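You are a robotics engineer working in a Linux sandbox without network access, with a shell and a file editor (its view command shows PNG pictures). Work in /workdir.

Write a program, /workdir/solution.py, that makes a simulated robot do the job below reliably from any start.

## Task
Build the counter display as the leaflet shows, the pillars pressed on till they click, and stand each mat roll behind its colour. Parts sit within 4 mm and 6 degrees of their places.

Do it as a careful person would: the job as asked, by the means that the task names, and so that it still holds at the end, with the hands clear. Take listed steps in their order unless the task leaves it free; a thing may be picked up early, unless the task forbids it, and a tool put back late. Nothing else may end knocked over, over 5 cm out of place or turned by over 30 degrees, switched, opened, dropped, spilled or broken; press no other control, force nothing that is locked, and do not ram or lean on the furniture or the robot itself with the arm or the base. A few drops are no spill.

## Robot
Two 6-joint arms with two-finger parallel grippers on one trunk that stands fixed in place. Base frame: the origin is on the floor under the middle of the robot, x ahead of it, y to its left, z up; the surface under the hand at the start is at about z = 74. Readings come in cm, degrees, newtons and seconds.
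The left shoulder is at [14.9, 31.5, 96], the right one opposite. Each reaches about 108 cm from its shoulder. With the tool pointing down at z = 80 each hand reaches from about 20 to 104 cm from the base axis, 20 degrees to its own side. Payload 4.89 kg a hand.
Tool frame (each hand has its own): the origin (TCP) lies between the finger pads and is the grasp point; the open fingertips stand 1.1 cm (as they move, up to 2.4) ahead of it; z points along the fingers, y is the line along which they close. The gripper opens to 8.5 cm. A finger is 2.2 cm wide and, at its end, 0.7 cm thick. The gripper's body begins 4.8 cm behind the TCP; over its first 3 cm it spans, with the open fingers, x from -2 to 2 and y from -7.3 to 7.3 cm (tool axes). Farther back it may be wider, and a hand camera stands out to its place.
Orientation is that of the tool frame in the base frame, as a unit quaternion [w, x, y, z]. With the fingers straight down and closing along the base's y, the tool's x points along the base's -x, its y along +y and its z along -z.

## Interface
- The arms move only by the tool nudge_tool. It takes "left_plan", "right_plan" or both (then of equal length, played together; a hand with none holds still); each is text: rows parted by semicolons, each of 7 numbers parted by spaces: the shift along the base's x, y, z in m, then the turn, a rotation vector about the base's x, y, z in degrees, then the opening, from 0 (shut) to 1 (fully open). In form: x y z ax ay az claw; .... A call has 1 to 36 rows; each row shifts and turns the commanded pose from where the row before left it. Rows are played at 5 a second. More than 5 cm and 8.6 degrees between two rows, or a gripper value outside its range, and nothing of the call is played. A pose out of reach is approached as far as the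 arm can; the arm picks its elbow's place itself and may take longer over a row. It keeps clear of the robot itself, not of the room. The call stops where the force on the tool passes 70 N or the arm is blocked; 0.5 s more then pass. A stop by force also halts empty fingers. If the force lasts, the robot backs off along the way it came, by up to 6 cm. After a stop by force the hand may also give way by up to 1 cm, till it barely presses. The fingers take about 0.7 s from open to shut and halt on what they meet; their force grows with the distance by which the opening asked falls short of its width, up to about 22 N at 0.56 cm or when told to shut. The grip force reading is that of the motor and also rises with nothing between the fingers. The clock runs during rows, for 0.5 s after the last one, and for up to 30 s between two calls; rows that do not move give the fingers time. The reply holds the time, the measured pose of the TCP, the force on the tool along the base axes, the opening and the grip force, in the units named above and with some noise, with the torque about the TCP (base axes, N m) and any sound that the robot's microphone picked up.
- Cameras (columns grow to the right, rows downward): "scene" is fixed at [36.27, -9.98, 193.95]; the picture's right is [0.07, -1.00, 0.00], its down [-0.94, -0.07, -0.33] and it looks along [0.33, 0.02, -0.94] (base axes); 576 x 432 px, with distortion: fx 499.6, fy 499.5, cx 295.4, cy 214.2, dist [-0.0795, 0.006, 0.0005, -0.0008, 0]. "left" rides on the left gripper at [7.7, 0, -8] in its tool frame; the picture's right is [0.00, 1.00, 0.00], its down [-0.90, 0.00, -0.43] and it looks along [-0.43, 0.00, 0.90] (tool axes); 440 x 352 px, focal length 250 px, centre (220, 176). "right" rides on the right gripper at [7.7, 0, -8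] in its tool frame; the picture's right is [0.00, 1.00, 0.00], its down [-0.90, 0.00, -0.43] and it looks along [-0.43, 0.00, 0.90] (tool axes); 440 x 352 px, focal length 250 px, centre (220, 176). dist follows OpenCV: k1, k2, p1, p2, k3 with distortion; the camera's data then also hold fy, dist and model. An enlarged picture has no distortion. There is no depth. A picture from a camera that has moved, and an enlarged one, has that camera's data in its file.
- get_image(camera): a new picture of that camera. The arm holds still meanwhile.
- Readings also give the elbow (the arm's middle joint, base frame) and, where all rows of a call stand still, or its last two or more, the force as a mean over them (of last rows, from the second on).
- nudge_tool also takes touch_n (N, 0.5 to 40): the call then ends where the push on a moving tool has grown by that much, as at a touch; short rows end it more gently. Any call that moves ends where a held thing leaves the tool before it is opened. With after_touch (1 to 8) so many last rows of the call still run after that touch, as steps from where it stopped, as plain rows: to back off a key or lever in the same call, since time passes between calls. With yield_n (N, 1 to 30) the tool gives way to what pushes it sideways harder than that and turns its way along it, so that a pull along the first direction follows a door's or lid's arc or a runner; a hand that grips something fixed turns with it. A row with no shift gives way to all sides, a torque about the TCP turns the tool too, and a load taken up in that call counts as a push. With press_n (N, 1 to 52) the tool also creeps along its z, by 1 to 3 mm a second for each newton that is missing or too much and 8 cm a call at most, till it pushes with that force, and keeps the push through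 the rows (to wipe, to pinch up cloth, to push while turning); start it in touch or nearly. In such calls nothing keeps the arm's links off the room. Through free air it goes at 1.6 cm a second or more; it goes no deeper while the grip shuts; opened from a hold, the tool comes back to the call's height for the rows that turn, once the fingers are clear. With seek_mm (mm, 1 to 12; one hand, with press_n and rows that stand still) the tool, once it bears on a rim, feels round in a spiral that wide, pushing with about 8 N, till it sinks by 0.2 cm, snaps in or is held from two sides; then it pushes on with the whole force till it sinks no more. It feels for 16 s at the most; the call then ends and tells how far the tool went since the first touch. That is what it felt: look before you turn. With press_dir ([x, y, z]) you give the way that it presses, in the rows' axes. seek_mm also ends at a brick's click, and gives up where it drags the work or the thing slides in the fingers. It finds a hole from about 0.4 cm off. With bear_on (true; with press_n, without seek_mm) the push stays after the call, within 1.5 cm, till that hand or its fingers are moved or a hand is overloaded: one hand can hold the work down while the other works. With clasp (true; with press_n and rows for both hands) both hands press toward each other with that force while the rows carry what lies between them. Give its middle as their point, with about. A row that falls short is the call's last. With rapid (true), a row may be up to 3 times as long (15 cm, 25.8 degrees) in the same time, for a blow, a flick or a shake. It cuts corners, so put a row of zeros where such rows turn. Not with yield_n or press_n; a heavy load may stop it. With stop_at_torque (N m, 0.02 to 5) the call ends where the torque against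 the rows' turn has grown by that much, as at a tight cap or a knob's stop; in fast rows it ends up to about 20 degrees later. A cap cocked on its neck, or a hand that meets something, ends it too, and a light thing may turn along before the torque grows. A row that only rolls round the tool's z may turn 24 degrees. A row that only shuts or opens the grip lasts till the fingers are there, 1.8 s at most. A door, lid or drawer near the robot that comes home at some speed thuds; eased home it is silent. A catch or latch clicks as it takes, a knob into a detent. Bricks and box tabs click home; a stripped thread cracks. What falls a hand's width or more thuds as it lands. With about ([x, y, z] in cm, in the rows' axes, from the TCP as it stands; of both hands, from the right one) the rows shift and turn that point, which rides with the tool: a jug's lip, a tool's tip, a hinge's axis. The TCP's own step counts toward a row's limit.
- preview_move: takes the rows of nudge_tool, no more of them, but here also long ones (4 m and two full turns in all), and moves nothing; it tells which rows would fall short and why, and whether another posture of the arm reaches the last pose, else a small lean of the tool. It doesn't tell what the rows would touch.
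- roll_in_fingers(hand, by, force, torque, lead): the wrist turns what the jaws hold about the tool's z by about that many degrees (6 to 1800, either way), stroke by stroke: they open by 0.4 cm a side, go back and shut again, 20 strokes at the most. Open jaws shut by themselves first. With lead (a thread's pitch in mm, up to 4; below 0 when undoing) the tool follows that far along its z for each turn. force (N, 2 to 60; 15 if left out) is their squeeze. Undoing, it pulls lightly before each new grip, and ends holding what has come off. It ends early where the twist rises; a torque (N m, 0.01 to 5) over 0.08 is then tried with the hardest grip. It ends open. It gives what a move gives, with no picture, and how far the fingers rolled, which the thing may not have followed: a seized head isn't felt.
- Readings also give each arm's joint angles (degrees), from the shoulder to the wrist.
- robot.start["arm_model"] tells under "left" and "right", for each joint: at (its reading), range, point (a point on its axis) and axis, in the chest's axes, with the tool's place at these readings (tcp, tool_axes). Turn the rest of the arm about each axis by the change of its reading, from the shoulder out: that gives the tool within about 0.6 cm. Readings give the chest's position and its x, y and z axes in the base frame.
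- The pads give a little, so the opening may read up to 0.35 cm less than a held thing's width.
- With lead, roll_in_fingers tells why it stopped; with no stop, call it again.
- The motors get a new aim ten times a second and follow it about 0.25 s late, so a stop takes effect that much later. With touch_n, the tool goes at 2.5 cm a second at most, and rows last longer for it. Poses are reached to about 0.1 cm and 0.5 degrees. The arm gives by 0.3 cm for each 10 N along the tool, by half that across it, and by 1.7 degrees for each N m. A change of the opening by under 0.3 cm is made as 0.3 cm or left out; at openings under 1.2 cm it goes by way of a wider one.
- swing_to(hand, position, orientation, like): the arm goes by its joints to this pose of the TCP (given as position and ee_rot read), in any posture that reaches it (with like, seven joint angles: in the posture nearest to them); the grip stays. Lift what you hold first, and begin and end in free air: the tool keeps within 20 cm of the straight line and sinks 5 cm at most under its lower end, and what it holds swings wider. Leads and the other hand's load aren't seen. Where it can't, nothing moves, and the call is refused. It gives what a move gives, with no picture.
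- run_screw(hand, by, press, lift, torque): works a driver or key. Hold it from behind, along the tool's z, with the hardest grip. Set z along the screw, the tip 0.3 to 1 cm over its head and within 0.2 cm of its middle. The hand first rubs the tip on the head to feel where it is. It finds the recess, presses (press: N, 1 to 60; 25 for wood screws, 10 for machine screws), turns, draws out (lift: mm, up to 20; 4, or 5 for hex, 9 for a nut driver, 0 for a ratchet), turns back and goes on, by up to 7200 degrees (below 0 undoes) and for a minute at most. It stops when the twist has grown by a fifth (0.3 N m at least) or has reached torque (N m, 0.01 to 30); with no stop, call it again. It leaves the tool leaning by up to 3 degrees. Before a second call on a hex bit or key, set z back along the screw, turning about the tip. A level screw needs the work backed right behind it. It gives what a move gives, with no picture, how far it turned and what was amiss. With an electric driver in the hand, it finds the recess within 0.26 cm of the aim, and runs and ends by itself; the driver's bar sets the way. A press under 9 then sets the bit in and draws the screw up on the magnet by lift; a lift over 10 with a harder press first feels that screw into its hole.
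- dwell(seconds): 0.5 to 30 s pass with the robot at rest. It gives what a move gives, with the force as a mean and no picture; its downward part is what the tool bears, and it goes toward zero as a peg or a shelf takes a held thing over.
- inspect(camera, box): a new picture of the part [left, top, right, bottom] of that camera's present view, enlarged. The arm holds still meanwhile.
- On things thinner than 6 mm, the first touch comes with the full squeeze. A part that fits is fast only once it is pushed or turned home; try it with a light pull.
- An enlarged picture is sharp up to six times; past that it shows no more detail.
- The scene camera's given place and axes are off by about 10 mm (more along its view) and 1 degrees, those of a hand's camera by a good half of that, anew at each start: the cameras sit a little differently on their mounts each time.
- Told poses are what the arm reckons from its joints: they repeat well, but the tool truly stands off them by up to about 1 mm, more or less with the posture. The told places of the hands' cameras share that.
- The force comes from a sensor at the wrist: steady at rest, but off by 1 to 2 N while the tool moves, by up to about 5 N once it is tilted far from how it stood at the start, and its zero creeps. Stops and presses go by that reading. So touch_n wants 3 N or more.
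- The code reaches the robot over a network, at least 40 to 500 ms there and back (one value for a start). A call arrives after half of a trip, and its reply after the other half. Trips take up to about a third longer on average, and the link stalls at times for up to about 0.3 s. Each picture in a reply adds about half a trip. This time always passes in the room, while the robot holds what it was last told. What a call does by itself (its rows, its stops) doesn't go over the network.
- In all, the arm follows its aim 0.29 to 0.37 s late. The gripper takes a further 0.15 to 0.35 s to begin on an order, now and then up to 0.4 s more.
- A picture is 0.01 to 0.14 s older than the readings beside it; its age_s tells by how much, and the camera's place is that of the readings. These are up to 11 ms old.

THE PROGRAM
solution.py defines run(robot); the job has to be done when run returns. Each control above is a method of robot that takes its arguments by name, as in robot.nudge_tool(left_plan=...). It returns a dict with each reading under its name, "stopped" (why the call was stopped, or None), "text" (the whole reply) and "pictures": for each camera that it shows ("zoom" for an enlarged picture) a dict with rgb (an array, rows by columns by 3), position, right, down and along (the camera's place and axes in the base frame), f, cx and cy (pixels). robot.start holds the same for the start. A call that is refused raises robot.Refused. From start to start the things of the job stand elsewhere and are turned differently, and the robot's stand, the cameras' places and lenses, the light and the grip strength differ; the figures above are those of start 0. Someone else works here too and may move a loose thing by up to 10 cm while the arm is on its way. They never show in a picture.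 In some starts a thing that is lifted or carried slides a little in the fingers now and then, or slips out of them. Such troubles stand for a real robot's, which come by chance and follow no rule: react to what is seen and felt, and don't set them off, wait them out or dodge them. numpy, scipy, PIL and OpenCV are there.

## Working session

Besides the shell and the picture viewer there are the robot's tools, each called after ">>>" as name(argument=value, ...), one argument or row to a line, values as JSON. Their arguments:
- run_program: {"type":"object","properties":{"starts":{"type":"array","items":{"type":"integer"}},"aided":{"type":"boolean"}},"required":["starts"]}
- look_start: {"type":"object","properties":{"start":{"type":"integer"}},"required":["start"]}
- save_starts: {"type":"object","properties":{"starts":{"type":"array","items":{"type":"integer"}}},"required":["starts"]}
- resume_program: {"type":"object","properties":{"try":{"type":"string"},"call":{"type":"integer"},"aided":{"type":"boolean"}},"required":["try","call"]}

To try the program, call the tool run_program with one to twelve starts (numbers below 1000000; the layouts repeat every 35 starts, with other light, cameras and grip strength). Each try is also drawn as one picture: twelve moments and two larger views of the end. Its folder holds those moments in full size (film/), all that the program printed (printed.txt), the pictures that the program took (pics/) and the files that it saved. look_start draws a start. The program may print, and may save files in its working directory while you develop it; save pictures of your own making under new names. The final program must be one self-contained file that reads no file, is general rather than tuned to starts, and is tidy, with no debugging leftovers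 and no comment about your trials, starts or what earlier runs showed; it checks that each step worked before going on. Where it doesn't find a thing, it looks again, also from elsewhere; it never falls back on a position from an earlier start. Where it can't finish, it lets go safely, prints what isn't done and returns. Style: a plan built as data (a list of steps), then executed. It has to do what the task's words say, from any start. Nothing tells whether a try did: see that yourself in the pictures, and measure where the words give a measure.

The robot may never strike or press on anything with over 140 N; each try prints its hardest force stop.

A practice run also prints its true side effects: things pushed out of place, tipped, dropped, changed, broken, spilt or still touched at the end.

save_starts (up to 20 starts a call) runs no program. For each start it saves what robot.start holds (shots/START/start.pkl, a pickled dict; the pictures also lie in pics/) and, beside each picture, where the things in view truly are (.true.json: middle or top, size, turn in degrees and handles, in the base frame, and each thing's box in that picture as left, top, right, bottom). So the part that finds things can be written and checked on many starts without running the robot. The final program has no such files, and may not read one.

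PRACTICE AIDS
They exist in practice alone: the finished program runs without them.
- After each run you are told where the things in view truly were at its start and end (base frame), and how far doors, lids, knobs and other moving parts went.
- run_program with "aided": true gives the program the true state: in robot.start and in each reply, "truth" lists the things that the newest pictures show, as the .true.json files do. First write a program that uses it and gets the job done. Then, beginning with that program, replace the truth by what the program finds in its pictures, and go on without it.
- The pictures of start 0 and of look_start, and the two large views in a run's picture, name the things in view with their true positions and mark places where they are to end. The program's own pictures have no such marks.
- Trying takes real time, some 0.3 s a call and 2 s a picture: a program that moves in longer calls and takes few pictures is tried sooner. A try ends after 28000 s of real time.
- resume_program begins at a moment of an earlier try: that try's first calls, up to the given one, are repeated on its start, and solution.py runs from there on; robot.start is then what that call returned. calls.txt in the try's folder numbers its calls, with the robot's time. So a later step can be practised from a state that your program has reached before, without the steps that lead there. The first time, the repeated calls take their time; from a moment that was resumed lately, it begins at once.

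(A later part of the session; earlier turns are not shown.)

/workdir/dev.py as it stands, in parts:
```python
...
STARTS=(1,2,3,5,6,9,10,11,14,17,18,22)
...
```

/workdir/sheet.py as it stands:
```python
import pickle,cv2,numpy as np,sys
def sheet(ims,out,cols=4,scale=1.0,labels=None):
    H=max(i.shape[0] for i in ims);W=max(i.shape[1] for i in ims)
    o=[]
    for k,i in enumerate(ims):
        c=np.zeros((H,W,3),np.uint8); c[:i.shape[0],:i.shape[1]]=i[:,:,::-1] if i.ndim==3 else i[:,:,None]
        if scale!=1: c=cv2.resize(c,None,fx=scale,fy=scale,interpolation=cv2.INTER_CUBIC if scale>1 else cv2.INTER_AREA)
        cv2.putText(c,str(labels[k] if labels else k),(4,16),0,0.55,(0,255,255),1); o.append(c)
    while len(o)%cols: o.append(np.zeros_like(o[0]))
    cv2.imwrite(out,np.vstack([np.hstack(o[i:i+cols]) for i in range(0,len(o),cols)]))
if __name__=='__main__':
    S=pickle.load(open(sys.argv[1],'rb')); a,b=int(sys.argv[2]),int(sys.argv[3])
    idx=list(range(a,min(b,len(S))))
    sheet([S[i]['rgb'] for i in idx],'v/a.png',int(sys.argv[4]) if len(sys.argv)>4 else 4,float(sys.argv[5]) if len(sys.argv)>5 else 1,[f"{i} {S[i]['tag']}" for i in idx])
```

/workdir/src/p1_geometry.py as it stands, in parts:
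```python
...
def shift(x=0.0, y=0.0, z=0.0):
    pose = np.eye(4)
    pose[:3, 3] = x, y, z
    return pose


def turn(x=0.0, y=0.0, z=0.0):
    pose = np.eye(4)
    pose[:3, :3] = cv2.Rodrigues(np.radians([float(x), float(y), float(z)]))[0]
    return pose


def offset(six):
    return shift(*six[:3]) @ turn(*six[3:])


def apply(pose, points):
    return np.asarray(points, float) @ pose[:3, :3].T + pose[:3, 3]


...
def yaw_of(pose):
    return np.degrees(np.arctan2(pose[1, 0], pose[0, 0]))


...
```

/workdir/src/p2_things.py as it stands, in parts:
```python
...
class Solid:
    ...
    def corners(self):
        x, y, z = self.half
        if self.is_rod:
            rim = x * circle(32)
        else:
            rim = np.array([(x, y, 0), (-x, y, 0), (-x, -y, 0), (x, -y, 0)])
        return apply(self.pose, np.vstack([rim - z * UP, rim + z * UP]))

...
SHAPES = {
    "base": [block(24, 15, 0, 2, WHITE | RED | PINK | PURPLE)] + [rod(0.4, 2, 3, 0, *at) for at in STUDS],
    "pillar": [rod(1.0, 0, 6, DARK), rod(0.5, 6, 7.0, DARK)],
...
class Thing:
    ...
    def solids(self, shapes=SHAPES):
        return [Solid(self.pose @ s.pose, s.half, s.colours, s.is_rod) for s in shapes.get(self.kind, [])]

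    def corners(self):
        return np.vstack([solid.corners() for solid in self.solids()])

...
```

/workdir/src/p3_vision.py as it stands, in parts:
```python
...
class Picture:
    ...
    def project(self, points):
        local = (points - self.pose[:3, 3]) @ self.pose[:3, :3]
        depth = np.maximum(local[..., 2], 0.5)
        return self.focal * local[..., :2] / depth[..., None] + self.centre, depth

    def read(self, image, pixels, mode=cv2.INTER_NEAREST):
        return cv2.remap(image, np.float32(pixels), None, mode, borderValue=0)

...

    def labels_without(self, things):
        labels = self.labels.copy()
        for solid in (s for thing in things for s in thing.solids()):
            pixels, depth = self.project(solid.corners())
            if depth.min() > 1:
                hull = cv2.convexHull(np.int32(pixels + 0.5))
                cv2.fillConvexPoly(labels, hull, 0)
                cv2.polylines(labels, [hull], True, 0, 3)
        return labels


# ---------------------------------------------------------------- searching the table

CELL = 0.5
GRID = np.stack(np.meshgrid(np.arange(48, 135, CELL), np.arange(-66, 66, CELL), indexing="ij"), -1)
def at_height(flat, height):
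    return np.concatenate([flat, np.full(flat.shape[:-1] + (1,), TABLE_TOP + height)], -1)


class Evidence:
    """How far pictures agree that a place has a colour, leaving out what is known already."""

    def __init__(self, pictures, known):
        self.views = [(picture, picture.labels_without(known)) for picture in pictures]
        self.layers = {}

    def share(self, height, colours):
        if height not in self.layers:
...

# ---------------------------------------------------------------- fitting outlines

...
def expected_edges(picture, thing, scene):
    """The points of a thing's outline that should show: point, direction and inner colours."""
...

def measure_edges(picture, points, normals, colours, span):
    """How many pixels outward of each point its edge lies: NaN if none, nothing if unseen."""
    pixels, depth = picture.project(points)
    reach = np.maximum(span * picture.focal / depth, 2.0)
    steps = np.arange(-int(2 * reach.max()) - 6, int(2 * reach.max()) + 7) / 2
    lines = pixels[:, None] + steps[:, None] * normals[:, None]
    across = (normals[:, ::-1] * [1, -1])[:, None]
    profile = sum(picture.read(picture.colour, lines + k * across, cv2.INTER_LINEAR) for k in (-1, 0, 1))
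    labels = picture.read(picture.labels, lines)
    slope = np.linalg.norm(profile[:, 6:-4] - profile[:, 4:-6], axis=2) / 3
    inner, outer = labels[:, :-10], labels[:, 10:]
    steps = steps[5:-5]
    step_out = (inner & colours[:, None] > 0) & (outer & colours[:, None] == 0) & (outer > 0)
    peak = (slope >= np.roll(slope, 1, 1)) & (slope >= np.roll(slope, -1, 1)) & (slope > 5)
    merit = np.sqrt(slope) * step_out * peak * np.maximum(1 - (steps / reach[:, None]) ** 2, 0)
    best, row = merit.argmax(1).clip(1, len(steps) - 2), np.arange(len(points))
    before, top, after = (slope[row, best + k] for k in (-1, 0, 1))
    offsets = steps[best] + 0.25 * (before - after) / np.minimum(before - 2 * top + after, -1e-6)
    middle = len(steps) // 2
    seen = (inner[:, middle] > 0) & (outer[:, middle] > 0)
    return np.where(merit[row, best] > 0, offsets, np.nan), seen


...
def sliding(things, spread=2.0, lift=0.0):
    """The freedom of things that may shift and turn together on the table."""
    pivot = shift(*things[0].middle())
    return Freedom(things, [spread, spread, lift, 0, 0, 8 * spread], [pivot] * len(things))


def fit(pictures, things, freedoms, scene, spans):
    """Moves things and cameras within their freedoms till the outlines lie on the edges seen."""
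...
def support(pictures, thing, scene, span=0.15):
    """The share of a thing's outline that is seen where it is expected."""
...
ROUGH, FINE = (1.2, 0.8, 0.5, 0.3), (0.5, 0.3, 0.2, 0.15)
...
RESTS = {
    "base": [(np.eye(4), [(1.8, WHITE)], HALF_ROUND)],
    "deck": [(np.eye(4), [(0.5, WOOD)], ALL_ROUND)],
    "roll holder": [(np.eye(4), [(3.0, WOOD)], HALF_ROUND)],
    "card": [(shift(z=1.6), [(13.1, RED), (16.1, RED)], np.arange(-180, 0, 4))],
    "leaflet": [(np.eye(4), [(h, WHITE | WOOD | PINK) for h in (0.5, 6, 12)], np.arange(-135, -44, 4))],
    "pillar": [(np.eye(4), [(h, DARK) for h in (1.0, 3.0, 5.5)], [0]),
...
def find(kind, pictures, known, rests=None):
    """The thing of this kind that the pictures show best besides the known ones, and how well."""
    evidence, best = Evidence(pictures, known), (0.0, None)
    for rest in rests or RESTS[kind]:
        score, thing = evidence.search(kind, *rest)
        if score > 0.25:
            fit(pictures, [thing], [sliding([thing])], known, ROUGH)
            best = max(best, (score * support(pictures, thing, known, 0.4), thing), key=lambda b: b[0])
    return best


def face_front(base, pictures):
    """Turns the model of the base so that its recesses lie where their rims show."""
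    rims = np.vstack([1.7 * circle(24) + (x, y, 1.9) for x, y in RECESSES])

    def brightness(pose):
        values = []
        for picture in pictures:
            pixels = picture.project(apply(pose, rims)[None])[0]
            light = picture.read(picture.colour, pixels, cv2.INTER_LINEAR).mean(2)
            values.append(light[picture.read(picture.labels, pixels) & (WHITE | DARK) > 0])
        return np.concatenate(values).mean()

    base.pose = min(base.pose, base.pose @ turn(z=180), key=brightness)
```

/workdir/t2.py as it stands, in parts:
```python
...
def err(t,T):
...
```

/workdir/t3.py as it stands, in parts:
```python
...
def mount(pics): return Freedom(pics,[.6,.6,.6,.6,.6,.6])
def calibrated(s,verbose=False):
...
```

View /workdir/v/a.png

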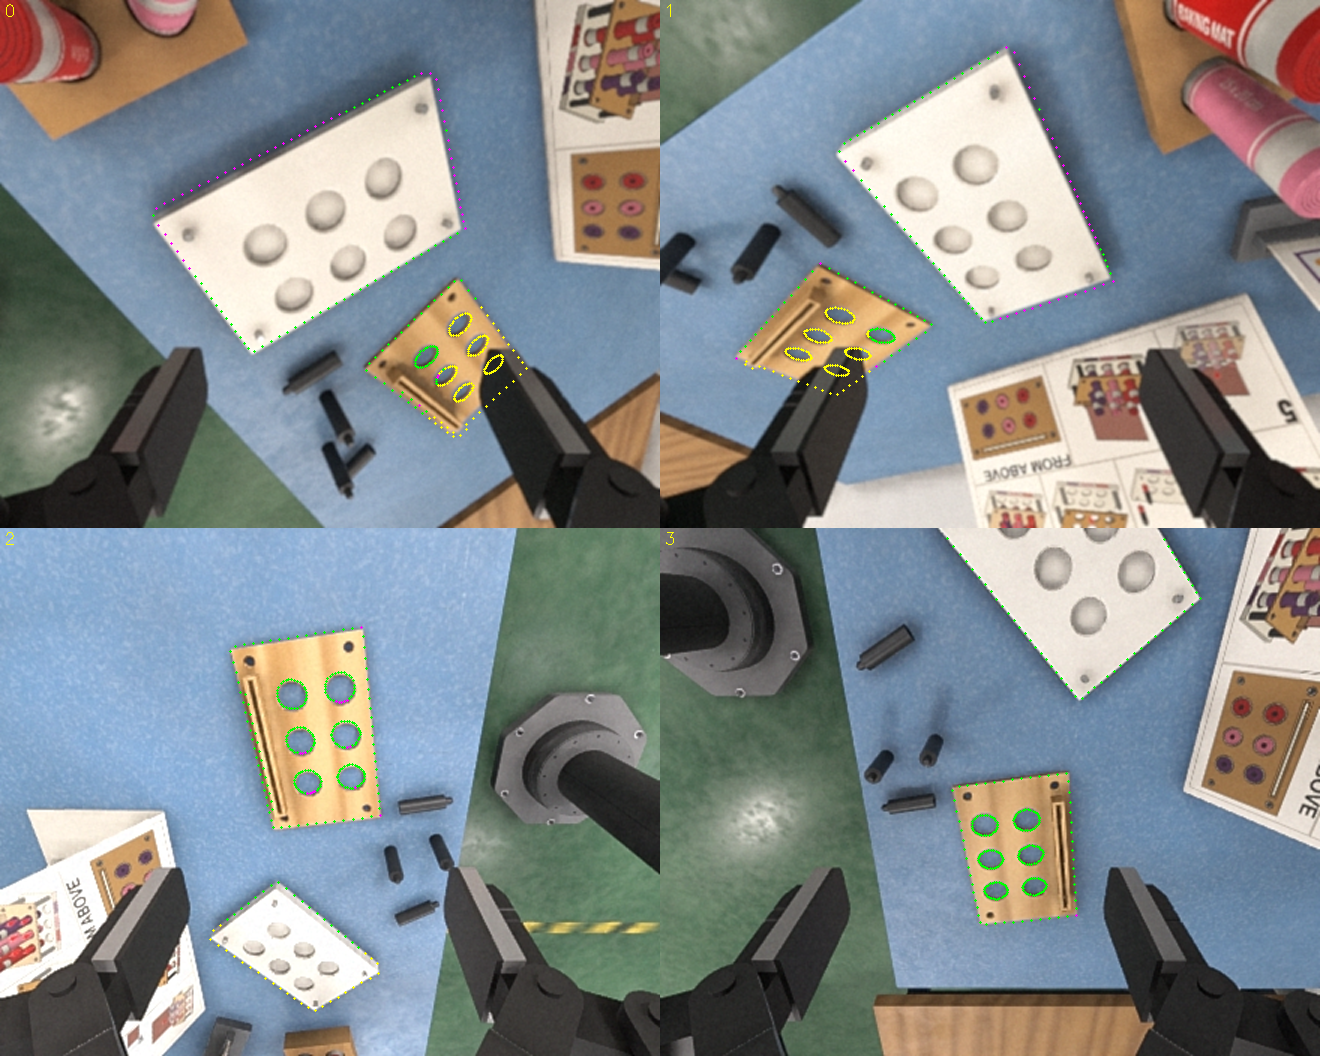

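```bash
cd /workdir && sed -i 's/"base": \[block(24, 15, 0, 2, WHITE | RED | PINK | PURPLE)\] + \[rod(0.4, 2, 3, 0, \*at) for at in STUDS\],/"base": [block(24, 15, 0, 2, WHITE | DARK | RED | PINK | PURPLE)]\n    + [rod(0.4, 2, 3, 0, *at) for at in STUDS],/' src/p2_things.py && python3 t3.py | grep -v '   own' | cut -c1-150; python3 - <<'E'
from t3 import *
P,T,K=calibrated(5)
print([t for t in T if t['name']=='hole deck'],K[1].pose[:3,3],yaw_of(K[1].pose))
for p in P:
    b=Thing('deck',K[1].pose.copy()); fit([p],[b],[sliding([b])],[b],(.8,.5,.3,.2,.15)); print(p.side,p.tag,b.pose[:2,3],round(yaw_of(b.pose),2),round(support([p],b,[]),2))
E
```

```text
1 mount [-0.45 -0.02 -0.36  0.25 -0.27  0.35] [ 0.32 -0.43 -0.01 -0.08 -0.37  0.66] 0.1 0.0 sup [0.9  0.85 0.79 0.83 0.95 0.94 0.95 0.88 0.35 0.91 0.7
   per-view rms [0.02 0.02 0.02] max [0.03 0.03 0.04]
2 mount [ 0.03 -0.01  1.38 -0.39 -0.21  0.15] [-0.51 -0.22  0.37  0.08  0.23 -0.22] 0.1 0.2 sup [0.84 0.87 0.93 0.93 0.95 0.95 0.95 0.9  0.68 0.91 0.9
   per-view rms [0.04 0.06 0.06] max [0.08 0.12 0.09]
3 mount [-0.04 -0.29 -0.24  0.33  0.05  0.64] [ 0.69 -0.1   0.92  0.43  0.38  0.35] 0.0 0.1 sup [0.89 0.75 0.93 0.94 0.95 0.95 0.95 0.89 0.78 0.89 0.9
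   per-view rms [0.03 0.02 0.04] max [0.06 0.05 0.08]
5 mount [ 0.54 -0.23 -0.8  -0.34 -0.58  0.26] [-0.37  0.12 -0.89  0.09 -0.09  0.97] 0.1 0.4 sup [0.88 0.79 0.91 0.95 0.95 0.95 0.95 0.87 0.67 0.94 0.8
   per-view rms [0.04 0.05 0.04] max [0.06 0.09 0.06]
6 mount [-0.1   0.3  -0.86 -0.71 -0.06  0.48] [ 0.21  0.24  0.81 -0.53 -0.52 -0.21] 0.0 0.2 sup [0.89 0.92 0.93 0.84 0.95 0.94 0.95 0.76 0.16 0.81 0.9
   per-view rms [0.03 0.08 0.07] max [0.06 0.19 0.11]
9 mount [ 0.47  0.48 -0.87 -0.02  0.26 -0.46] [-0.18  0.33  0.45 -0.42  0.22 -0.31] 0.1 0.1 sup [0.84 0.   0.   0.95 0.88 0.95 0.95 0.89 0.9  0.91 0.6
   per-view rms [0.03 0.06 0.05] max [0.06 0.11 0.09]
10 mount [-0.16  0.63  0.74  0.23 -0.12 -0.17] [ 0.08 -0.62  0.22 -0.12  0.17 -0.44] 0.1 0.1 sup [0.89 0.85 0.94 0.94 0.94 0.95 0.94 0.88 0.78 0.91 0.
   per-view rms [0.05 0.07 0.1 ] max [0.08 0.15 0.16]
11 mount [-0.04  0.27  0.66  0.32 -0.23 -0.76] [-0.3   0.16  0.28  0.58 -0.16 -0.85] 0.1 0.1 sup [0.84 0.77 0.92 0.93 0.95 0.95 0.95 0.55 0.52 0.92 0.
   per-view rms [0.08 0.11 0.33] max [0.17 0.28 0.74]
14 mount [ 0.18 -0.14 -0.23  0.58 -0.05  0.08] [-0.39 -0.04  0.18  0.04 -0.   -0.38] 0.1 0.1 sup [0.89 0.89 0.93 0.95 0.94 0.95 0.95 0.74 0.22 0.89 0.
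   per-view rms [0.03 0.02 0.05] max [0.05 0.05 0.1 ]
17 mount [-0.11  0.18  0.72  0.06 -0.49  0.44] [-0.26 -0.05 -0.63  0.14  0.22 -0.07] 0.1 0.2 sup [0.89 0.85 0.91 0.95 0.94 0.95 0.95 0.73 0.71 0.91 0.
   per-view rms [0.03 0.04 0.04] max [0.04 0.08 0.06]
18 mount [ 0.19 -0.35 -1.36  0.55 -0.46  0.28] [ 0.81 -0.45  0.96  0.15 -0.25  0.62] 0.2 0.3 sup [0.87 0.73 0.78 0.84 0.9  0.92 0.84 0.8  0.15 0.75 0.
   per-view rms [0.09 0.06 0.17] max [0.18 0.17 0.29]
22 mount [-0.13  0.36  0.78  0.22 -0.04 -0.02] [ 0.48 -0.   -0.93 -0.23  0.08 -0.12] 0.0 0.2 sup [0.84 0.79 0.92 0.94 0.95 0.95 0.94 0.89 0.84 0.93 0.
   per-view rms [0.02 0.02 0.06] max [0.06 0.05 0.09]
[{'name': 'hole deck', 'centre': [79.1, -31.3, 75.3], 'size': [24.0, 15.0, 2.6], 'yaw': -82.0, 'tilt': 0, 'foot_top_z': [74.0, 76.6]}] [ 79.08 -31.72  74.  ] -82.46325827969574
right survey [ 79.12 -31.49] -82.46 0.97
right survey [ 79.02 -31.45] -82.5 0.97
right survey [ 79.07 -31.58] -82.42 0.98
right cal [ 79.08 -31.72] -82.46 0.0
right cal [ 79.05 -31.73] -82.5 0.73
right cal [ 79.08 -31.72] -82.46 0.0
right cal [ 79.07 -31.71] -82.53 0.8
left survey [ 79.03 -31.77] -82.63 0.75
left survey [ 79.08 -31.72] -82.46 0.0
left survey [ 79.08 -31.72] -82.46 0.0
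left cal [ 79.12 -32.02] -82.62 0.88
left cal [ 79.05 -31.29] -82.51 0.95
left cal [ 79.08 -31.72] -82.46 0.0
left cal [ 79.04 -31.43] -79.66 0.58
```

```bash
cd /workdir && cat > t5.py <<'E'
from t3 import *
def cost(pics,things):
    o=[]
    for p in pics:
        for t in things:
            Pn,N,C=expected_edges(p,t,things)
            if len(Pn)>5:
                e,seen=measure_edges(p,Pn,N,C,.4); o.append(e[np.isfinite(e)])
    o=np.concatenate(o); return np.minimum(abs(o),1.5).mean(), np.median(o)
for s in (5,11,18,10,1):
    P,T,K=calibrated(s)
    for side in('right','left'):
        q=[p for p in P if p.side==side]; o=[]; old=[p.pose for p in q]
        for f in (244,246,248,250.5,253,255,257):
            for p,x in zip(q,old): p.focal=f; p.pose=x
            k=[Thing(t.kind,t.pose.copy()) for t in K]
            fit(q,k,[mount(q)]+[sliding([t]) for t in k],k,(1,.7,.5,.5,.3,.2,.2))
            c=cost(q,k); o.append(f'{f}:{c[0]:.2f}({err(k[1],T)})')
        print(s,side,*o)
E
python3 t5.py
```

```text
5 right 244:0.33(0.3) 246:0.32(0.3) 248:0.34(0.3) 250.5:0.43(0.4) 253:0.51(0.5) 255:0.53(0.5) 257:0.54(0.5)
5 left 244:0.32(0.2) 246:0.32(0.4) 248:0.37(0.5) 250.5:0.35(0.5) 253:0.33(0.5) 255:0.34(0.4) 257:0.36(0.4)
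11 right 244:0.45(0.2) 246:0.38(0.2) 248:0.33(0.2) 250.5:0.32(0.2) 253:0.35(0.1) 255:0.39(0.1) 257:0.44(0.2)
11 left 244:0.41(0.4) 246:0.38(0.4) 248:0.36(0.4) 250.5:0.36(0.5) 253:0.35(0.5) 255:0.36(0.5) 257:0.37(0.5)
18 right 244:0.41(0.2) 246:0.39(0.2) 248:0.38(0.2) 250.5:0.40(0.2) 253:0.39(0.1) 255:0.41(0.1) 257:0.45(0.1)
18 left 244:0.31(0.4) 246:0.28(0.4) 248:0.27(0.3) 250.5:0.27(0.3) 253:0.28(0.3) 255:0.29(0.3) 257:0.30(0.4)
10 right 244:0.45(0.1) 246:0.38(0.1) 248:0.33(0.1) 250.5:0.30(0.1) 253:0.32(0.1) 255:0.37(0.1) 257:0.43(0.1)
10 left 244:0.44(0.1) 246:0.40(0.1) 248:0.37(0.1) 250.5:0.35(0.2) 253:0.35(0.2) 255:0.37(0.2) 257:0.39(0.3)
1 right 244:0.39(0.1) 246:0.34(0.1) 248:0.30(0.1) 250.5:0.27(0.0) 253:0.29(0.0) 255:0.33(0.0) 257:0.38(0.0)
1 left 244:0.34(0.1) 246:0.29(0.1) 248:0.24(0.1) 250.5:0.20(0.1) 253:0.20(0.1) 255:0.23(0.1) 257:0.35(0.2/-2)
```

```bash
cd /workdir && cat > t6.py <<'E'
from t3 import *
from scipy.optimize import least_squares
for s in (5,11,18,10,1,2,6):
    P,T,K=calibrated(s)
    for side in('right','left'):
        q=[p for p in P if p.side==side]; ob=[]
        for i,p in enumerate(q):
            for j,t in enumerate(K):
                Pn,N,C=expected_edges(p,t,K)
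                if len(Pn)>5:
                    e,seen=measure_edges(p,Pn,N,C,.5); ok=np.isfinite(e); u=p.project(Pn)[0]+N*e[:,None]
                    ob.append((i,j,apply(inv(t.pose),Pn[ok]),N[ok],u[ok]))
        def res(x,mask):
            x=x*mask; r=[]
            for i,j,L,N,u in ob:
                cam=q[i].pose@offset(x[:6])@turn(*x[19+3*i:22+3*i]); W=apply(K[j].pose@offset([*x[6+4*j:9+4*j],0,0,x[9+4*j]]),L)
                v=apply(inv(cam),W); n=v[:,:2]/v[:,2:]; n=n*(1+x[15]/100*(n**2).sum(1,keepdims=True))
                r.append(((250.5*(1+x[14]/100)*n+q[i].centre+x[16:18]-u)*N).sum(1)+x[18])
            return np.concatenate(r+[x*.05,x[19:]*3])
        o=[]
        for name,idx in (('-',[]),('f',[14]),('k1',[15]),('c',[16,17]),('z',[8,12]),('wob',range(19,40)),('all',[14,15,16,17])):
            m=np.ones(40); m[[8,12,14,15,16,17]]=0; m[19:]=0; m[list(idx)]=1
            r=least_squares(res,np.zeros(40),args=(m,),loss='cauchy',f_scale=.4,max_nfev=15)
            o.append(f'{name} {np.minimum(abs(r.fun),1.5).mean():.2f} '+(str(r.x[list(idx)]) if name not in('-','wob') else f'{abs(r.x[19:]).max():.2f}' if name=='wob' else f'b{r.x[18]:.2f}'))
        print(s,side,' | '.join(o))
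E
python3 t6.py
```

```text
5 right - 0.26 b-0.24 | f 0.24 [-0.84] | k1 0.24 [1.01] | c 0.25 [0.26 1.79] | z 0.21 [0.14 0.41] | wob 0.20 0.38 | all 0.23 [-0.7   0.77  0.38  0.1 ]
5 left - 0.32 b-0.18 | f 0.31 [0.89] | k1 0.30 [-1.14] | c 0.32 [ 0.14 -0.14] | z 0.29 [0.27 0.38] | wob 0.27 0.37 | all 0.29 [ 1.5  -1.58  0.07  1.67]
11 right - 0.28 b-0.18 | f 0.28 [-0.42] | k1 0.28 [0.25] | c 0.27 [-0.52  1.84] | z 0.27 [0.23 0.34] | wob 0.25 0.14 | all 0.27 [ 0.17 -0.15 -0.63  2.25]
11 left - 0.33 b-0.31 | f 0.33 [0.8] | k1 0.33 [-0.23] | c 0.32 [-0.3  -1.54] | z 0.33 [0.18 0.13] | wob 0.28 0.50 | all 0.32 [ 0.92 -0.39 -0.37 -0.71]
18 right - 0.25 b-0.37 | f 0.25 [-0.04] | k1 0.25 [-0.2] | c 0.25 [-0.44 -0.12] | z 0.25 [0.07 0.15] | wob 0.23 0.18 | all 0.25 [ 0.27 -0.29 -0.46  0.63]
18 left - 0.26 b-0.16 | f 0.26 [0.11] | k1 0.26 [-0.21] | c 0.25 [-1.32 -1.42] | z 0.25 [0.11 0.29] | wob 0.23 0.13 | all 0.25 [-0.5   0.4  -1.51 -2.35]
10 right - 0.27 b-0.16 | f 0.27 [0.18] | k1 0.27 [-0.07] | c 0.27 [-0.35  0.68] | z 0.27 [0.03 0.09] | wob 0.25 0.27 | all 0.26 [ 0.33 -0.29 -0.48  1.33]
10 left - 0.31 b-0.25 | f 0.31 [0.15] | k1 0.31 [-0.22] | c 0.29 [-1.01 -1.56] | z 0.30 [0.16 0.18] | wob 0.26 0.39 | all 0.29 [-0.2   0.28 -1.07 -1.87]
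1 right - 0.27 b-0.06 | f 0.27 [0.39] | k1 0.27 [0.04] | c 0.27 [0.02 0.66] | z 0.26 [0.16 0.24] | wob 0.25 0.30 | all 0.26 [ 0.6  -0.02 -0.22  1.24]
1 left - 0.19 b-0.14 | f 0.19 [0.11] | k1 0.19 [0.07] | c 0.19 [-0.14 -0.28] | z 0.19 [-0.06 -0.04] | wob 0.17 0.26 | all 0.19 [ 0.03  0.25 -0.68 -0.4 ]
2 right - 0.31 b-0.19 | f 0.31 [-0.12] | k1 0.31 [0.01] | c 0.30 [-0.24  0.7 ] | z 0.29 [0.24 0.35] | wob 0.27 0.30 | all 0.30 [ 0.14 -0.26 -0.36  1.1 ]
2 left - 0.36 b-0.14 | f 0.36 [-0.39] | k1 0.36 [-0.16] | c 0.36 [-0.29  0.2 ] | z 0.34 [0.35 0.39] | wob 0.34 0.21 | all 0.36 [-0.74  0.2  -0.01 -0.72]
6 right - 0.28 b-0.16 | f 0.27 [-0.72] | k1 0.27 [0.76] | c 0.27 [-1.31  0.27] | z 0.26 [0.09 0.31] | wob 0.23 0.24 | all 0.26 [-0.37  0.29 -0.65 -0.25]
6 left - 0.21 b0.10 | f 0.20 [0.48] | k1 0.20 [-0.1] | c 0.21 [-0.   -0.44] | z 0.20 [-0.    0.05] | wob 0.17 0.11 | all 0.20 [ 1.13 -0.63 -0.39  1.  ]
```

```bash
cd /workdir && python3 - <<'E'
s=open('src/p3_vision.py').read()
s=s.replace('''    slope = np.linalg.norm(profile[:, 6:-4] - profile[:, 4:-6], axis=2) / 3
''','''    change = (profile[:, 6:-4] - profile[:, 4:-6]) / 3
    tint = profile[:, :-10] / (np.linalg.norm(profile[:, :-10], axis=2, keepdims=True) + 1)
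    slope = np.linalg.norm(change - SHADING * tint * (change * tint).sum(2, keepdims=True), axis=2)
''').replace("(slope > 5)","(slope > 3)").replace("def measure_edges","SHADING = 0.85\ndef measure_edges")
open('src/p3_vision.py','w').write(s)
E
cat > t7.py <<'E'
import dev
from t3 import *
for sh in (0,.7,.85,.95):
    dev.SHADING=sh; R=[]
    for s in STARTS:
        P,T,K=calibrated(s); e=[float(err(t,T).split('/')[0]) for t in K]; o=[]
        for p in P:
            if p.tag!='cal': continue
            b=Thing('base',K[0].pose.copy()); fit([p],[b],[sliding([b])],[b],(.3,.2,.15)); o.append(np.r_[(b.pose-K[0].pose)[:2,3],yaw_of(b.pose)-yaw_of(K[0].pose)])
        o=np.array(o)
        z=[]
        for side in('right','left'):
            q=[p for p in P if p.side==side]; k=[Thing(t.kind,t.pose.copy()) for t in K]
            fit(q,k,[mount(q)]+[sliding([t],lift=.5) for t in k],k,(.3,.2,.2)); z+=[t.pose[2,3]-74 for t in k]
        R.append(e+z+[np.sqrt((o[:,:2]**2).sum(1).mean()),np.sqrt((o[:,2]**2).mean())])
    R=np.array(R); print(sh,'mean',R.mean(0),'std',R.std(0),'max',abs(R).max(0))
E
python3 t7.py
```

```text
0 mean [ 0.08  0.16 -0.01  0.08  0.   -0.02  0.07  0.08] std [0.06 0.1  0.08 0.11 0.1  0.19 0.03 0.08] max [0.2  0.4  0.15 0.33 0.16 0.52 0.14 0.33]
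0.7 mean [ 0.07  0.08  0.03  0.01  0.04 -0.01  0.07  0.08] std [0.04 0.06 0.09 0.1  0.1  0.1  0.04 0.08] max [0.1  0.2  0.22 0.28 0.18 0.18 0.19 0.33]
0.85 mean [0.06 0.06 0.09 0.08 0.09 0.05 0.07 0.07] std [0.05 0.06 0.1  0.14 0.09 0.08 0.04 0.04] max [0.1  0.2  0.19 0.3  0.2  0.21 0.17 0.2 ]
0.95 mean [0.07 0.1  0.25 0.21 0.3  0.19 0.08 0.08] std [0.04 0.07 0.15 0.16 0.14 0.11 0.05 0.02] max [0.1  0.2  0.48 0.43 0.54 0.34 0.21 0.12]
```

```bash
cd /workdir && python3 - <<'E'
s=open('src/p3_vision.py').read()
s=s.replace("SHADING = 0.85\n","").replace("change - SHADING * tint","change - 0.78 * tint")
open('src/p3_vision.py','w').write(s)
E
cat > t8.py <<'E'
from t3 import *
def survey(s):
    P,T,known=calibrated(s); o=[]; t0=time.time(); known=[known[0]]
    for kind in list(COLUMNS)*2+['card','leaflet','deck','roll holder']+['pillar']*5:
        sc,t=find(kind,P,known)
        if t is None: o.append(f'{kind[:4]} -'); continue
        known.append(t); o.append(f'{kind[:4]} {sc:.2f} {err(t,T)}')
        if kind=='card': known.append(Thing('card holder',t.pose@shift(z=-1.6)))
    print(s,f'{time.time()-t0:.0f}s',' | '.join(o))
    return P,T,known
if __name__=='__main__':
    for s in STARTS: survey(s)
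E
python3 t8.py
```

```text
1 10s red  0.21 0.1 | pink 0.35 0.1 | purp 0.30 0.1 | red  0.33 0.1 | pink 0.35 0.1 | purp 0.23 0.0 | card 0.29 0.2 | leaf - | deck 0.83 0.0 | roll 0.35 0.0 | pill 0.72 0.0 | pill 0.49 0.0 | pill 0.46 0.1 | pill 0.45 0.0 | pill 0.36 0.1
2 11s red  0.24 0.0 | pink 0.27 0.1 | purp 0.25 0.2 | red  0.22 0.1 | pink 0.18 0.1 | purp 0.17 0.1 | card 0.21 0.0 | leaf - | deck 0.84 0.1 | roll 0.36 0.1 | pill 0.66 0.1 | pill 0.53 0.1 | pill 0.48 0.1 | pill 0.52 0.1 | pill 0.39 0.1
3 10s red  0.22 0.1 | pink 0.36 0.0 | purp 0.34 0.1 | red  0.21 0.1 | pink 0.26 0.1 | purp 0.15 0.2 | card 0.24 0.0 | leaf - | deck 0.83 0.1 | roll 0.47 0.1 | pill 0.56 0.1 | pill 0.49 0.1 | pill 0.53 0.1 | pill 0.50 0.1 | pill 0.36 0.0
5 10s red  0.29 0.1 | pink 0.36 0.1 | purp 0.23 0.1 | red  0.26 0.1 | pink 0.37 0.0 | purp 0.19 0.1 | card 0.25 0.2 | leaf - | deck 0.82 0.2 | roll 0.43 0.0 | pill 0.76 0.0 | pill 0.57 0.1 | pill 0.56 0.1 | pill 0.50 0.1/-179 | pill 0.36 45.4/166
6 11s red  0.17 0.1 | pink 0.27 0.1 | purp 0.35 0.1 | red  0.30 0.1 | pink 0.06 2.4 | purp 0.16 0.1 | card 0.24 0.2 | leaf - | deck 0.75 0.1 | roll 0.45 0.1 | pill 0.63 0.0 | pill 0.59 0.0 | pill 0.52 0.0 | pill 0.50 0.1 | pill 0.41 0.1
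9 10s red  0.26 0.1 | pink 0.32 0.1 | purp 0.17 0.2 | red  0.16 0.7 | pink 0.20 0.1 | purp - | card 0.17 0.0 | leaf - | deck 0.84 0.1 | roll 0.35 0.1 | pill 0.51 0.1 | pill 0.52 0.1 | pill 0.50 0.1 | pill 0.45 0.2/180 | pill 0.36 0.1
10 10s red  0.22 0.2 | pink 0.37 0.2 | purp 0.30 0.2 | red  0.30 0.2 | pink 0.41 0.2 | purp 0.20 0.2 | card 0.36 0.4 | leaf - | deck 0.82 0.1 | roll 0.45 0.1 | pill 0.71 0.1 | pill 0.57 0.1 | pill 0.49 0.2 | pill 0.46 0.1 | pill 0.39 0.3/3
11 10s red  0.19 0.1 | pink 0.36 0.3 | purp 0.34 0.3 | red  0.32 0.1 | pink 0.38 0.1 | purp 0.17 0.3 | card 0.28 0.7 | leaf - | deck 0.82 0.0 | roll 0.46 0.2 | pill 0.68 0.0 | pill 0.57 0.0 | pill 0.56 0.0 | pill 0.51 0.1 | pill 0.37 0.1
14 9s red  0.25 0.1 | pink 0.41 0.1 | purp 0.31 0.1 | red  0.24 0.1 | pink 0.41 0.1 | purp 0.20 0.1 | card 0.33 0.1/-2 | leaf - | deck 0.83 0.1 | roll 0.40 0.1 | pill 0.71 0.0 | pill 0.55 0.1 | pill 0.50 0.0 | pill 0.44 0.2/-180 | pill 0.37 0.1
17 9s red  0.30 0.2 | pink 0.33 0.1 | purp 0.24 0.1 | red  0.24 0.2 | pink 0.34 0.1 | purp 0.04 1.6 | card 0.16 0.4/2 | leaf - | deck 0.65 0.1 | roll 0.36 0.1 | pill 0.73 0.1 | pill 0.66 0.0 | pill 0.65 0.0 | pill 0.47 0.1 | pill 0.37 0.0/3
18 10s red  0.24 0.1 | pink 0.32 0.0 | purp 0.28 0.1 | red  0.16 0.2 | pink 0.28 0.1 | purp 0.22 0.1 | card 0.28 0.5 | leaf - | deck 0.65 0.0 | roll 0.37 0.1 | pill 0.59 0.0 | pill 0.53 0.0 | pill 0.47 0.0 | pill 0.50 0.1 | pill 0.39 0.0
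22 9s red  0.17 0.0 | pink 0.42 0.0 | purp 0.23 0.0 | red  0.22 0.0 | pink 0.34 0.1 | purp - | card 0.16 0.0 | leaf - | deck 0.85 0.0 | roll 0.46 0.0 | pill 0.72 0.0 | pill 0.58 0.1 | pill 0.52 0.1 | pill 0.50 0.0 | pill 0.31 0.1
```

```bash
cd /workdir && python3 - <<'E'
s=open('src/p3_vision.py').read()
a=s.index("    def labels_without"); b=s.index("# ---------------------------------------------------------------- searching")
s=s[:a]+'''    def labels_without(self, solids):
        labels = self.labels.copy()
        for solid in solids:
            pixels, depth = self.project(solid.corners())
            if depth.min() > 1:
                hull = cv2.convexHull(np.int32(pixels + 0.5))
                cv2.fillConvexPoly(labels, hull, 0)
                cv2.polylines(labels, [hull], True, 0, 3)
        return labels


'''+s[b:]
a=s.index("class Evidence"); b=s.index("# ---------------------------------------------------------------- fitting")
s=s[:a]+'''def evidence(pictures, known, height, colours):
    """For each place at this height: the share of pictures that show these colours, and others."""
    masks = [solid for thing in known for solid in thing.solids()
             if (solid.colours or DARK) & colours or solid.corners()[:, 2].max() > TABLE_TOP + height + 1]
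    points = at_height(GRID, height)
    labels = np.stack([p.read(p.labels_without(masks), p.project(points)[0]) for p in pictures])
    views = (labels > 0).sum(0) + 0.3
    return (np.float32((labels & colours > 0).sum(0) / views),
            np.float32(1 - ((labels & (colours | FLOOR) > 0).sum(0) + 0.15) / views))


def search(pictures, known, kind, rest, layers, yaws):
    """The best place for a thing that rests so: its sections filled, their surroundings not."""
    reach = int((np.linalg.norm(Thing(kind, rest).corners()[:, :2], axis=1).max() + 2) / CELL)
    steps = np.arange(-reach, reach + 1) * CELL
    window = np.stack(np.meshgrid(steps, steps, indexing="ij"), -1)
    shares = [evidence(pictures, known, *layer) for layer in layers]
    best = (-np.inf, None)
    for yaw in yaws:
        thing, total = Thing(kind, shift(z=TABLE_TOP) @ turn(z=yaw) @ rest), 0
        for (height, _), maps in zip(layers, shares):
            points = at_height(window, height)
            gap = thing.solids()[0].gap(points) if kind == "leaflet" else thing.gap(points)
            for hole in thing.solids(HOLES):
                off_centre = np.linalg.norm((points - hole.pose[:3, 3])[..., :2], axis=-1)
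                gap = np.maximum(gap, hole.half[0] - off_centre)
            filled, clear = (cv2.filter2D(share, -1, np.float32(region / region.sum()))
                             for share, region in zip(maps, (gap < 0.1, (gap > 0.4) & (gap < 1.4))))
            total = total + filled * clear / len(layers)
        cell = np.unravel_index(total.argmax(), total.shape)
        if total[cell] > best[0]:
            best = total[cell], Thing(kind, shift(*GRID[cell]) @ thing.pose)
    return best


'''+s[b:]
a=s.index("    evidence, best = Evidence"); b=s.index("def face_front")
s=s[:a]+'''    found = []
    for rest in rests or RESTS[kind]:
        score, thing = search(pictures, known, kind, *rest)
        fit(pictures, [thing], [sliding([thing])], known, ROUGH)
        found.append((score * support(pictures, thing, known, 0.3), thing))
    return max(found, key=lambda candidate: candidate[0])


'''+s[b:]
s=s.replace("for h in (0.5, 6, 12)]","for h in (0.3, 1.0, 10)]")
open('src/p3_vision.py','w').write(s)
s=open('t8.py').read()
s=s.replace("    print(s,f","    o=[]\n    for t in known:\n        if t.kind=='card holder': continue\n        fit(P,[t],[sliding([t])],known,FINE); o.append(f'{t.kind[:4]} {SC.get(t,0):.2f} {support(P,t,known):.2f} {err(t,T)}')\n    print(s,f").replace("known.append(t);","known.append(t); SC[t]=sc;").replace("def survey","SC={}\ndef survey")
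open('t8.py','w').write(s)
E
python3 t8.py
```

```text
1 15s base 0.00 0.90 0.1 | red  0.20 0.77 0.1 | pink 0.34 0.77 0.1 | purp 0.28 0.76 0.1 | red  0.30 0.76 0.1 | pink 0.35 0.84 0.1 | purp 0.24 0.65 0.0 | card 0.27 0.77 0.2 | leaf 0.16 0.56 5.3 | deck 0.82 0.99 0.0 | roll 0.31 0.95 0.0 | pill 0.70 0.93 0.0 | pill 0.49 0.82 0.0 | pill 0.45 0.77 0.1 | pill 0.46 0.74 0.0 | pill 0.10 0.27 50.8WRONG
2 15s base 0.00 0.99 0.1 | red  0.24 0.47 0.1 | pink 0.26 0.43 0.1 | purp 0.24 0.60 0.2 | red  0.24 0.38 0.1 | pink 0.20 0.42 0.1 | purp 0.32 0.47 0.1 | card 0.18 0.67 0.1 | leaf 0.01 0.03 24.9/-8 | deck 0.06 0.16 53.4/-171 | roll 0.02 0.12 47.4/80 | pill 0.66 0.81 0.1 | pill 0.52 0.86 0.1 | pill 0.47 0.87 0.1 | pill 0.51 0.82 0.1 | pill 0.09 0.38 29.9
3 15s base 0.00 0.99 0.0 | red  0.22 0.78 0.1 | pink 0.34 0.65 0.0 | purp 0.34 0.78 0.1 | red  0.20 0.51 0.2 | pink 0.26 0.66 0.1 | purp 0.23 0.50 0.2 | card 0.24 0.80 0.1 | leaf 0.15 0.53 8.1 | deck 0.82 0.99 0.1 | roll 0.33 0.96 0.1 | pill 0.57 0.80 0.1 | pill 0.47 0.77 0.2 | pill 0.51 0.86 0.1 | pill 0.48 0.83 0.1 | pill 0.17 0.50 25.2WRONG
5 16s base 0.00 0.98 0.1 | red  0.28 0.47 0.1 | pink 0.35 0.52 0.1 | purp 0.24 0.39 0.1 | red  0.26 0.43 0.1 | pink 0.36 0.55 0.1 | purp 0.19 0.41 0.1 | card 0.24 0.66 0.0 | leaf 0.00 0.00 37.9/12 | deck 0.05 0.13 68.4/3 | roll 0.07 0.16 58.4/72 | pill 0.76 0.95 0.1 | pill 0.54 0.91 0.1 | pill 0.53 0.82 0.2 | pill 0.46 0.61 0.1/-179 | pill 0.35 0.50 45.4/170
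6 16s base 0.00 0.98 0.0 | red  0.30 0.48 0.1 | pink 0.31 0.52 0.1 | purp 0.29 0.54 0.1 | red  0.23 0.44 0.2 | pink 0.17 0.42 0.1 | purp 0.19 0.34 0.1 | card 0.24 0.80 0.2 | leaf 0.01 0.01 33.5/27 | deck 0.04 0.09 58.2/-43 | roll 0.03 0.10 56.8/41 | pill 0.64 0.88 0.0 | pill 0.52 0.87 0.0 | pill 0.56 0.87 0.1 | pill 0.50 0.87 0.1 | pill 0.18 0.55 27.7WRONG
9 15s base 0.00 0.88 0.1 | red  0.25 0.41 0.1 | pink 0.31 0.49 0.1 | purp 0.16 0.31 0.0 | red  0.16 0.28 0.7 | pink 0.24 0.51 0.1 | purp 0.24 0.49 0.2 | card 0.05 0.15 5.9 | leaf 0.02 0.03 26.8/17 | deck 0.06 0.15 55.7/169 | roll 0.01 0.03 48.4/-79 | pill 0.56 0.79 1.1/180 | pill 0.48 0.86 0.1 | pill 0.47 0.81 0.1 | pill 0.42 0.82 0.1 | pill 0.15 0.29 53.9/153
10 15s base 0.00 0.98 0.1 | red  0.22 0.44 0.2 | pink 0.37 0.56 0.2 | purp 0.25 0.47 0.2 | red  0.29 0.46 0.2 | pink 0.39 0.54 0.1 | purp 0.22 0.39 0.2 | card 0.30 0.71 0.4 | leaf 0.00 0.01 43.4/-18 | deck 0.03 0.09 63.3/-138 | roll 0.07 0.16 56.5/52 | pill 0.70 0.88 0.1 | pill 0.56 0.79 0.1 | pill 0.48 0.81 0.2 | pill 0.45 0.74 0.1 | pill 0.11 0.37 28.2
11 16s base 0.00 0.90 0.1 | red  0.19 0.57 0.2 | pink 0.35 0.57 0.3 | purp 0.35 0.56 0.3 | red  0.32 0.45 0.2 | pink 0.35 0.48 0.1 | purp 0.31 0.47 0.3 | card 0.24 0.60 0.7 | leaf 0.00 0.00 36.5/16 | deck 0.05 0.11 55.4/164 | roll 0.15 0.28 58.6/3 | pill 0.53 0.81 0.0 | pill 0.46 0.59 0.2/-179 | pill 0.56 0.85 0.0 | pill 0.48 0.85 0.1 | pill 0.11 0.37 76.8/180
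14 15s base 0.00 0.99 0.1 | red  0.25 0.50 0.1 | pink 0.39 0.55 0.1 | purp 0.31 0.48 0.1 | red  0.27 0.44 0.2 | pink 0.42 0.62 0.1 | purp 0.33 0.49 0.1 | card 0.31 0.63 0.2/-2 | leaf 0.00 0.01 44.4/-43 | deck 0.04 0.12 60.6/-130 | roll 0.05 0.12 65.3/84 | pill 0.70 0.94 0.0 | pill 0.54 0.88 0.1 | pill 0.49 0.80 0.0 | pill 0.42 0.63 0.2/-180 | pill 0.10 0.36 74.8/15
17 16s base 0.00 0.94 0.1 | red  0.29 0.50 0.2 | pink 0.32 0.47 0.1 | purp 0.21 0.40 0.1 | red  0.21 0.31 0.3 | pink 0.34 0.51 0.1 | purp 0.32 0.54 0.1 | card 0.13 0.66 0.4/2 | leaf 0.02 0.08 37.0/-2 | deck 0.06 0.15 57.8/34 | roll 0.07 0.18 59.7/56 | pill 0.73 0.90 0.1 | pill 0.66 0.81 0.0 | pill 0.65 0.90 0.0 | pill 0.46 0.80 0.1 | pill 0.11 0.41 25.9
18 16s base 0.00 0.93 0.1 | red  0.23 0.57 0.1 | pink 0.32 0.58 0.0 | purp 0.27 0.37 0.2 | red  0.15 0.33 0.2 | pink 0.28 0.45 0.1 | purp 0.16 0.31 0.1 | card 0.24 0.72 0.5 | leaf 0.01 0.01 ? | deck 0.04 0.10 65.4/-12 | roll 0.01 0.07 53.0/-4 | pill 0.59 0.86 0.0 | pill 0.53 0.85 0.0 | pill 0.45 0.74 0.1 | pill 0.49 0.80 0.1 | pill 0.06 0.13 28.8WRONG
22 15s base 0.00 0.98 0.0 | red  0.17 0.47 0.1 | pink 0.41 0.58 0.0 | purp 0.23 0.35 0.2 | red  0.26 0.45 0.1 | pink 0.35 0.58 0.1 | purp 0.14 0.39 0.1 | card 0.16 0.68 0.0 | leaf 0.01 0.02 32.0 | deck 0.04 0.10 58.0/10 | roll 0.05 0.11 66.1/19 | pill 0.72 0.88 0.0 | pill 0.58 0.91 0.1 | pill 0.52 0.88 0.1 | pill 0.50 0.86 0.0 | pill 0.12 0.38 41.2WRONG
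```

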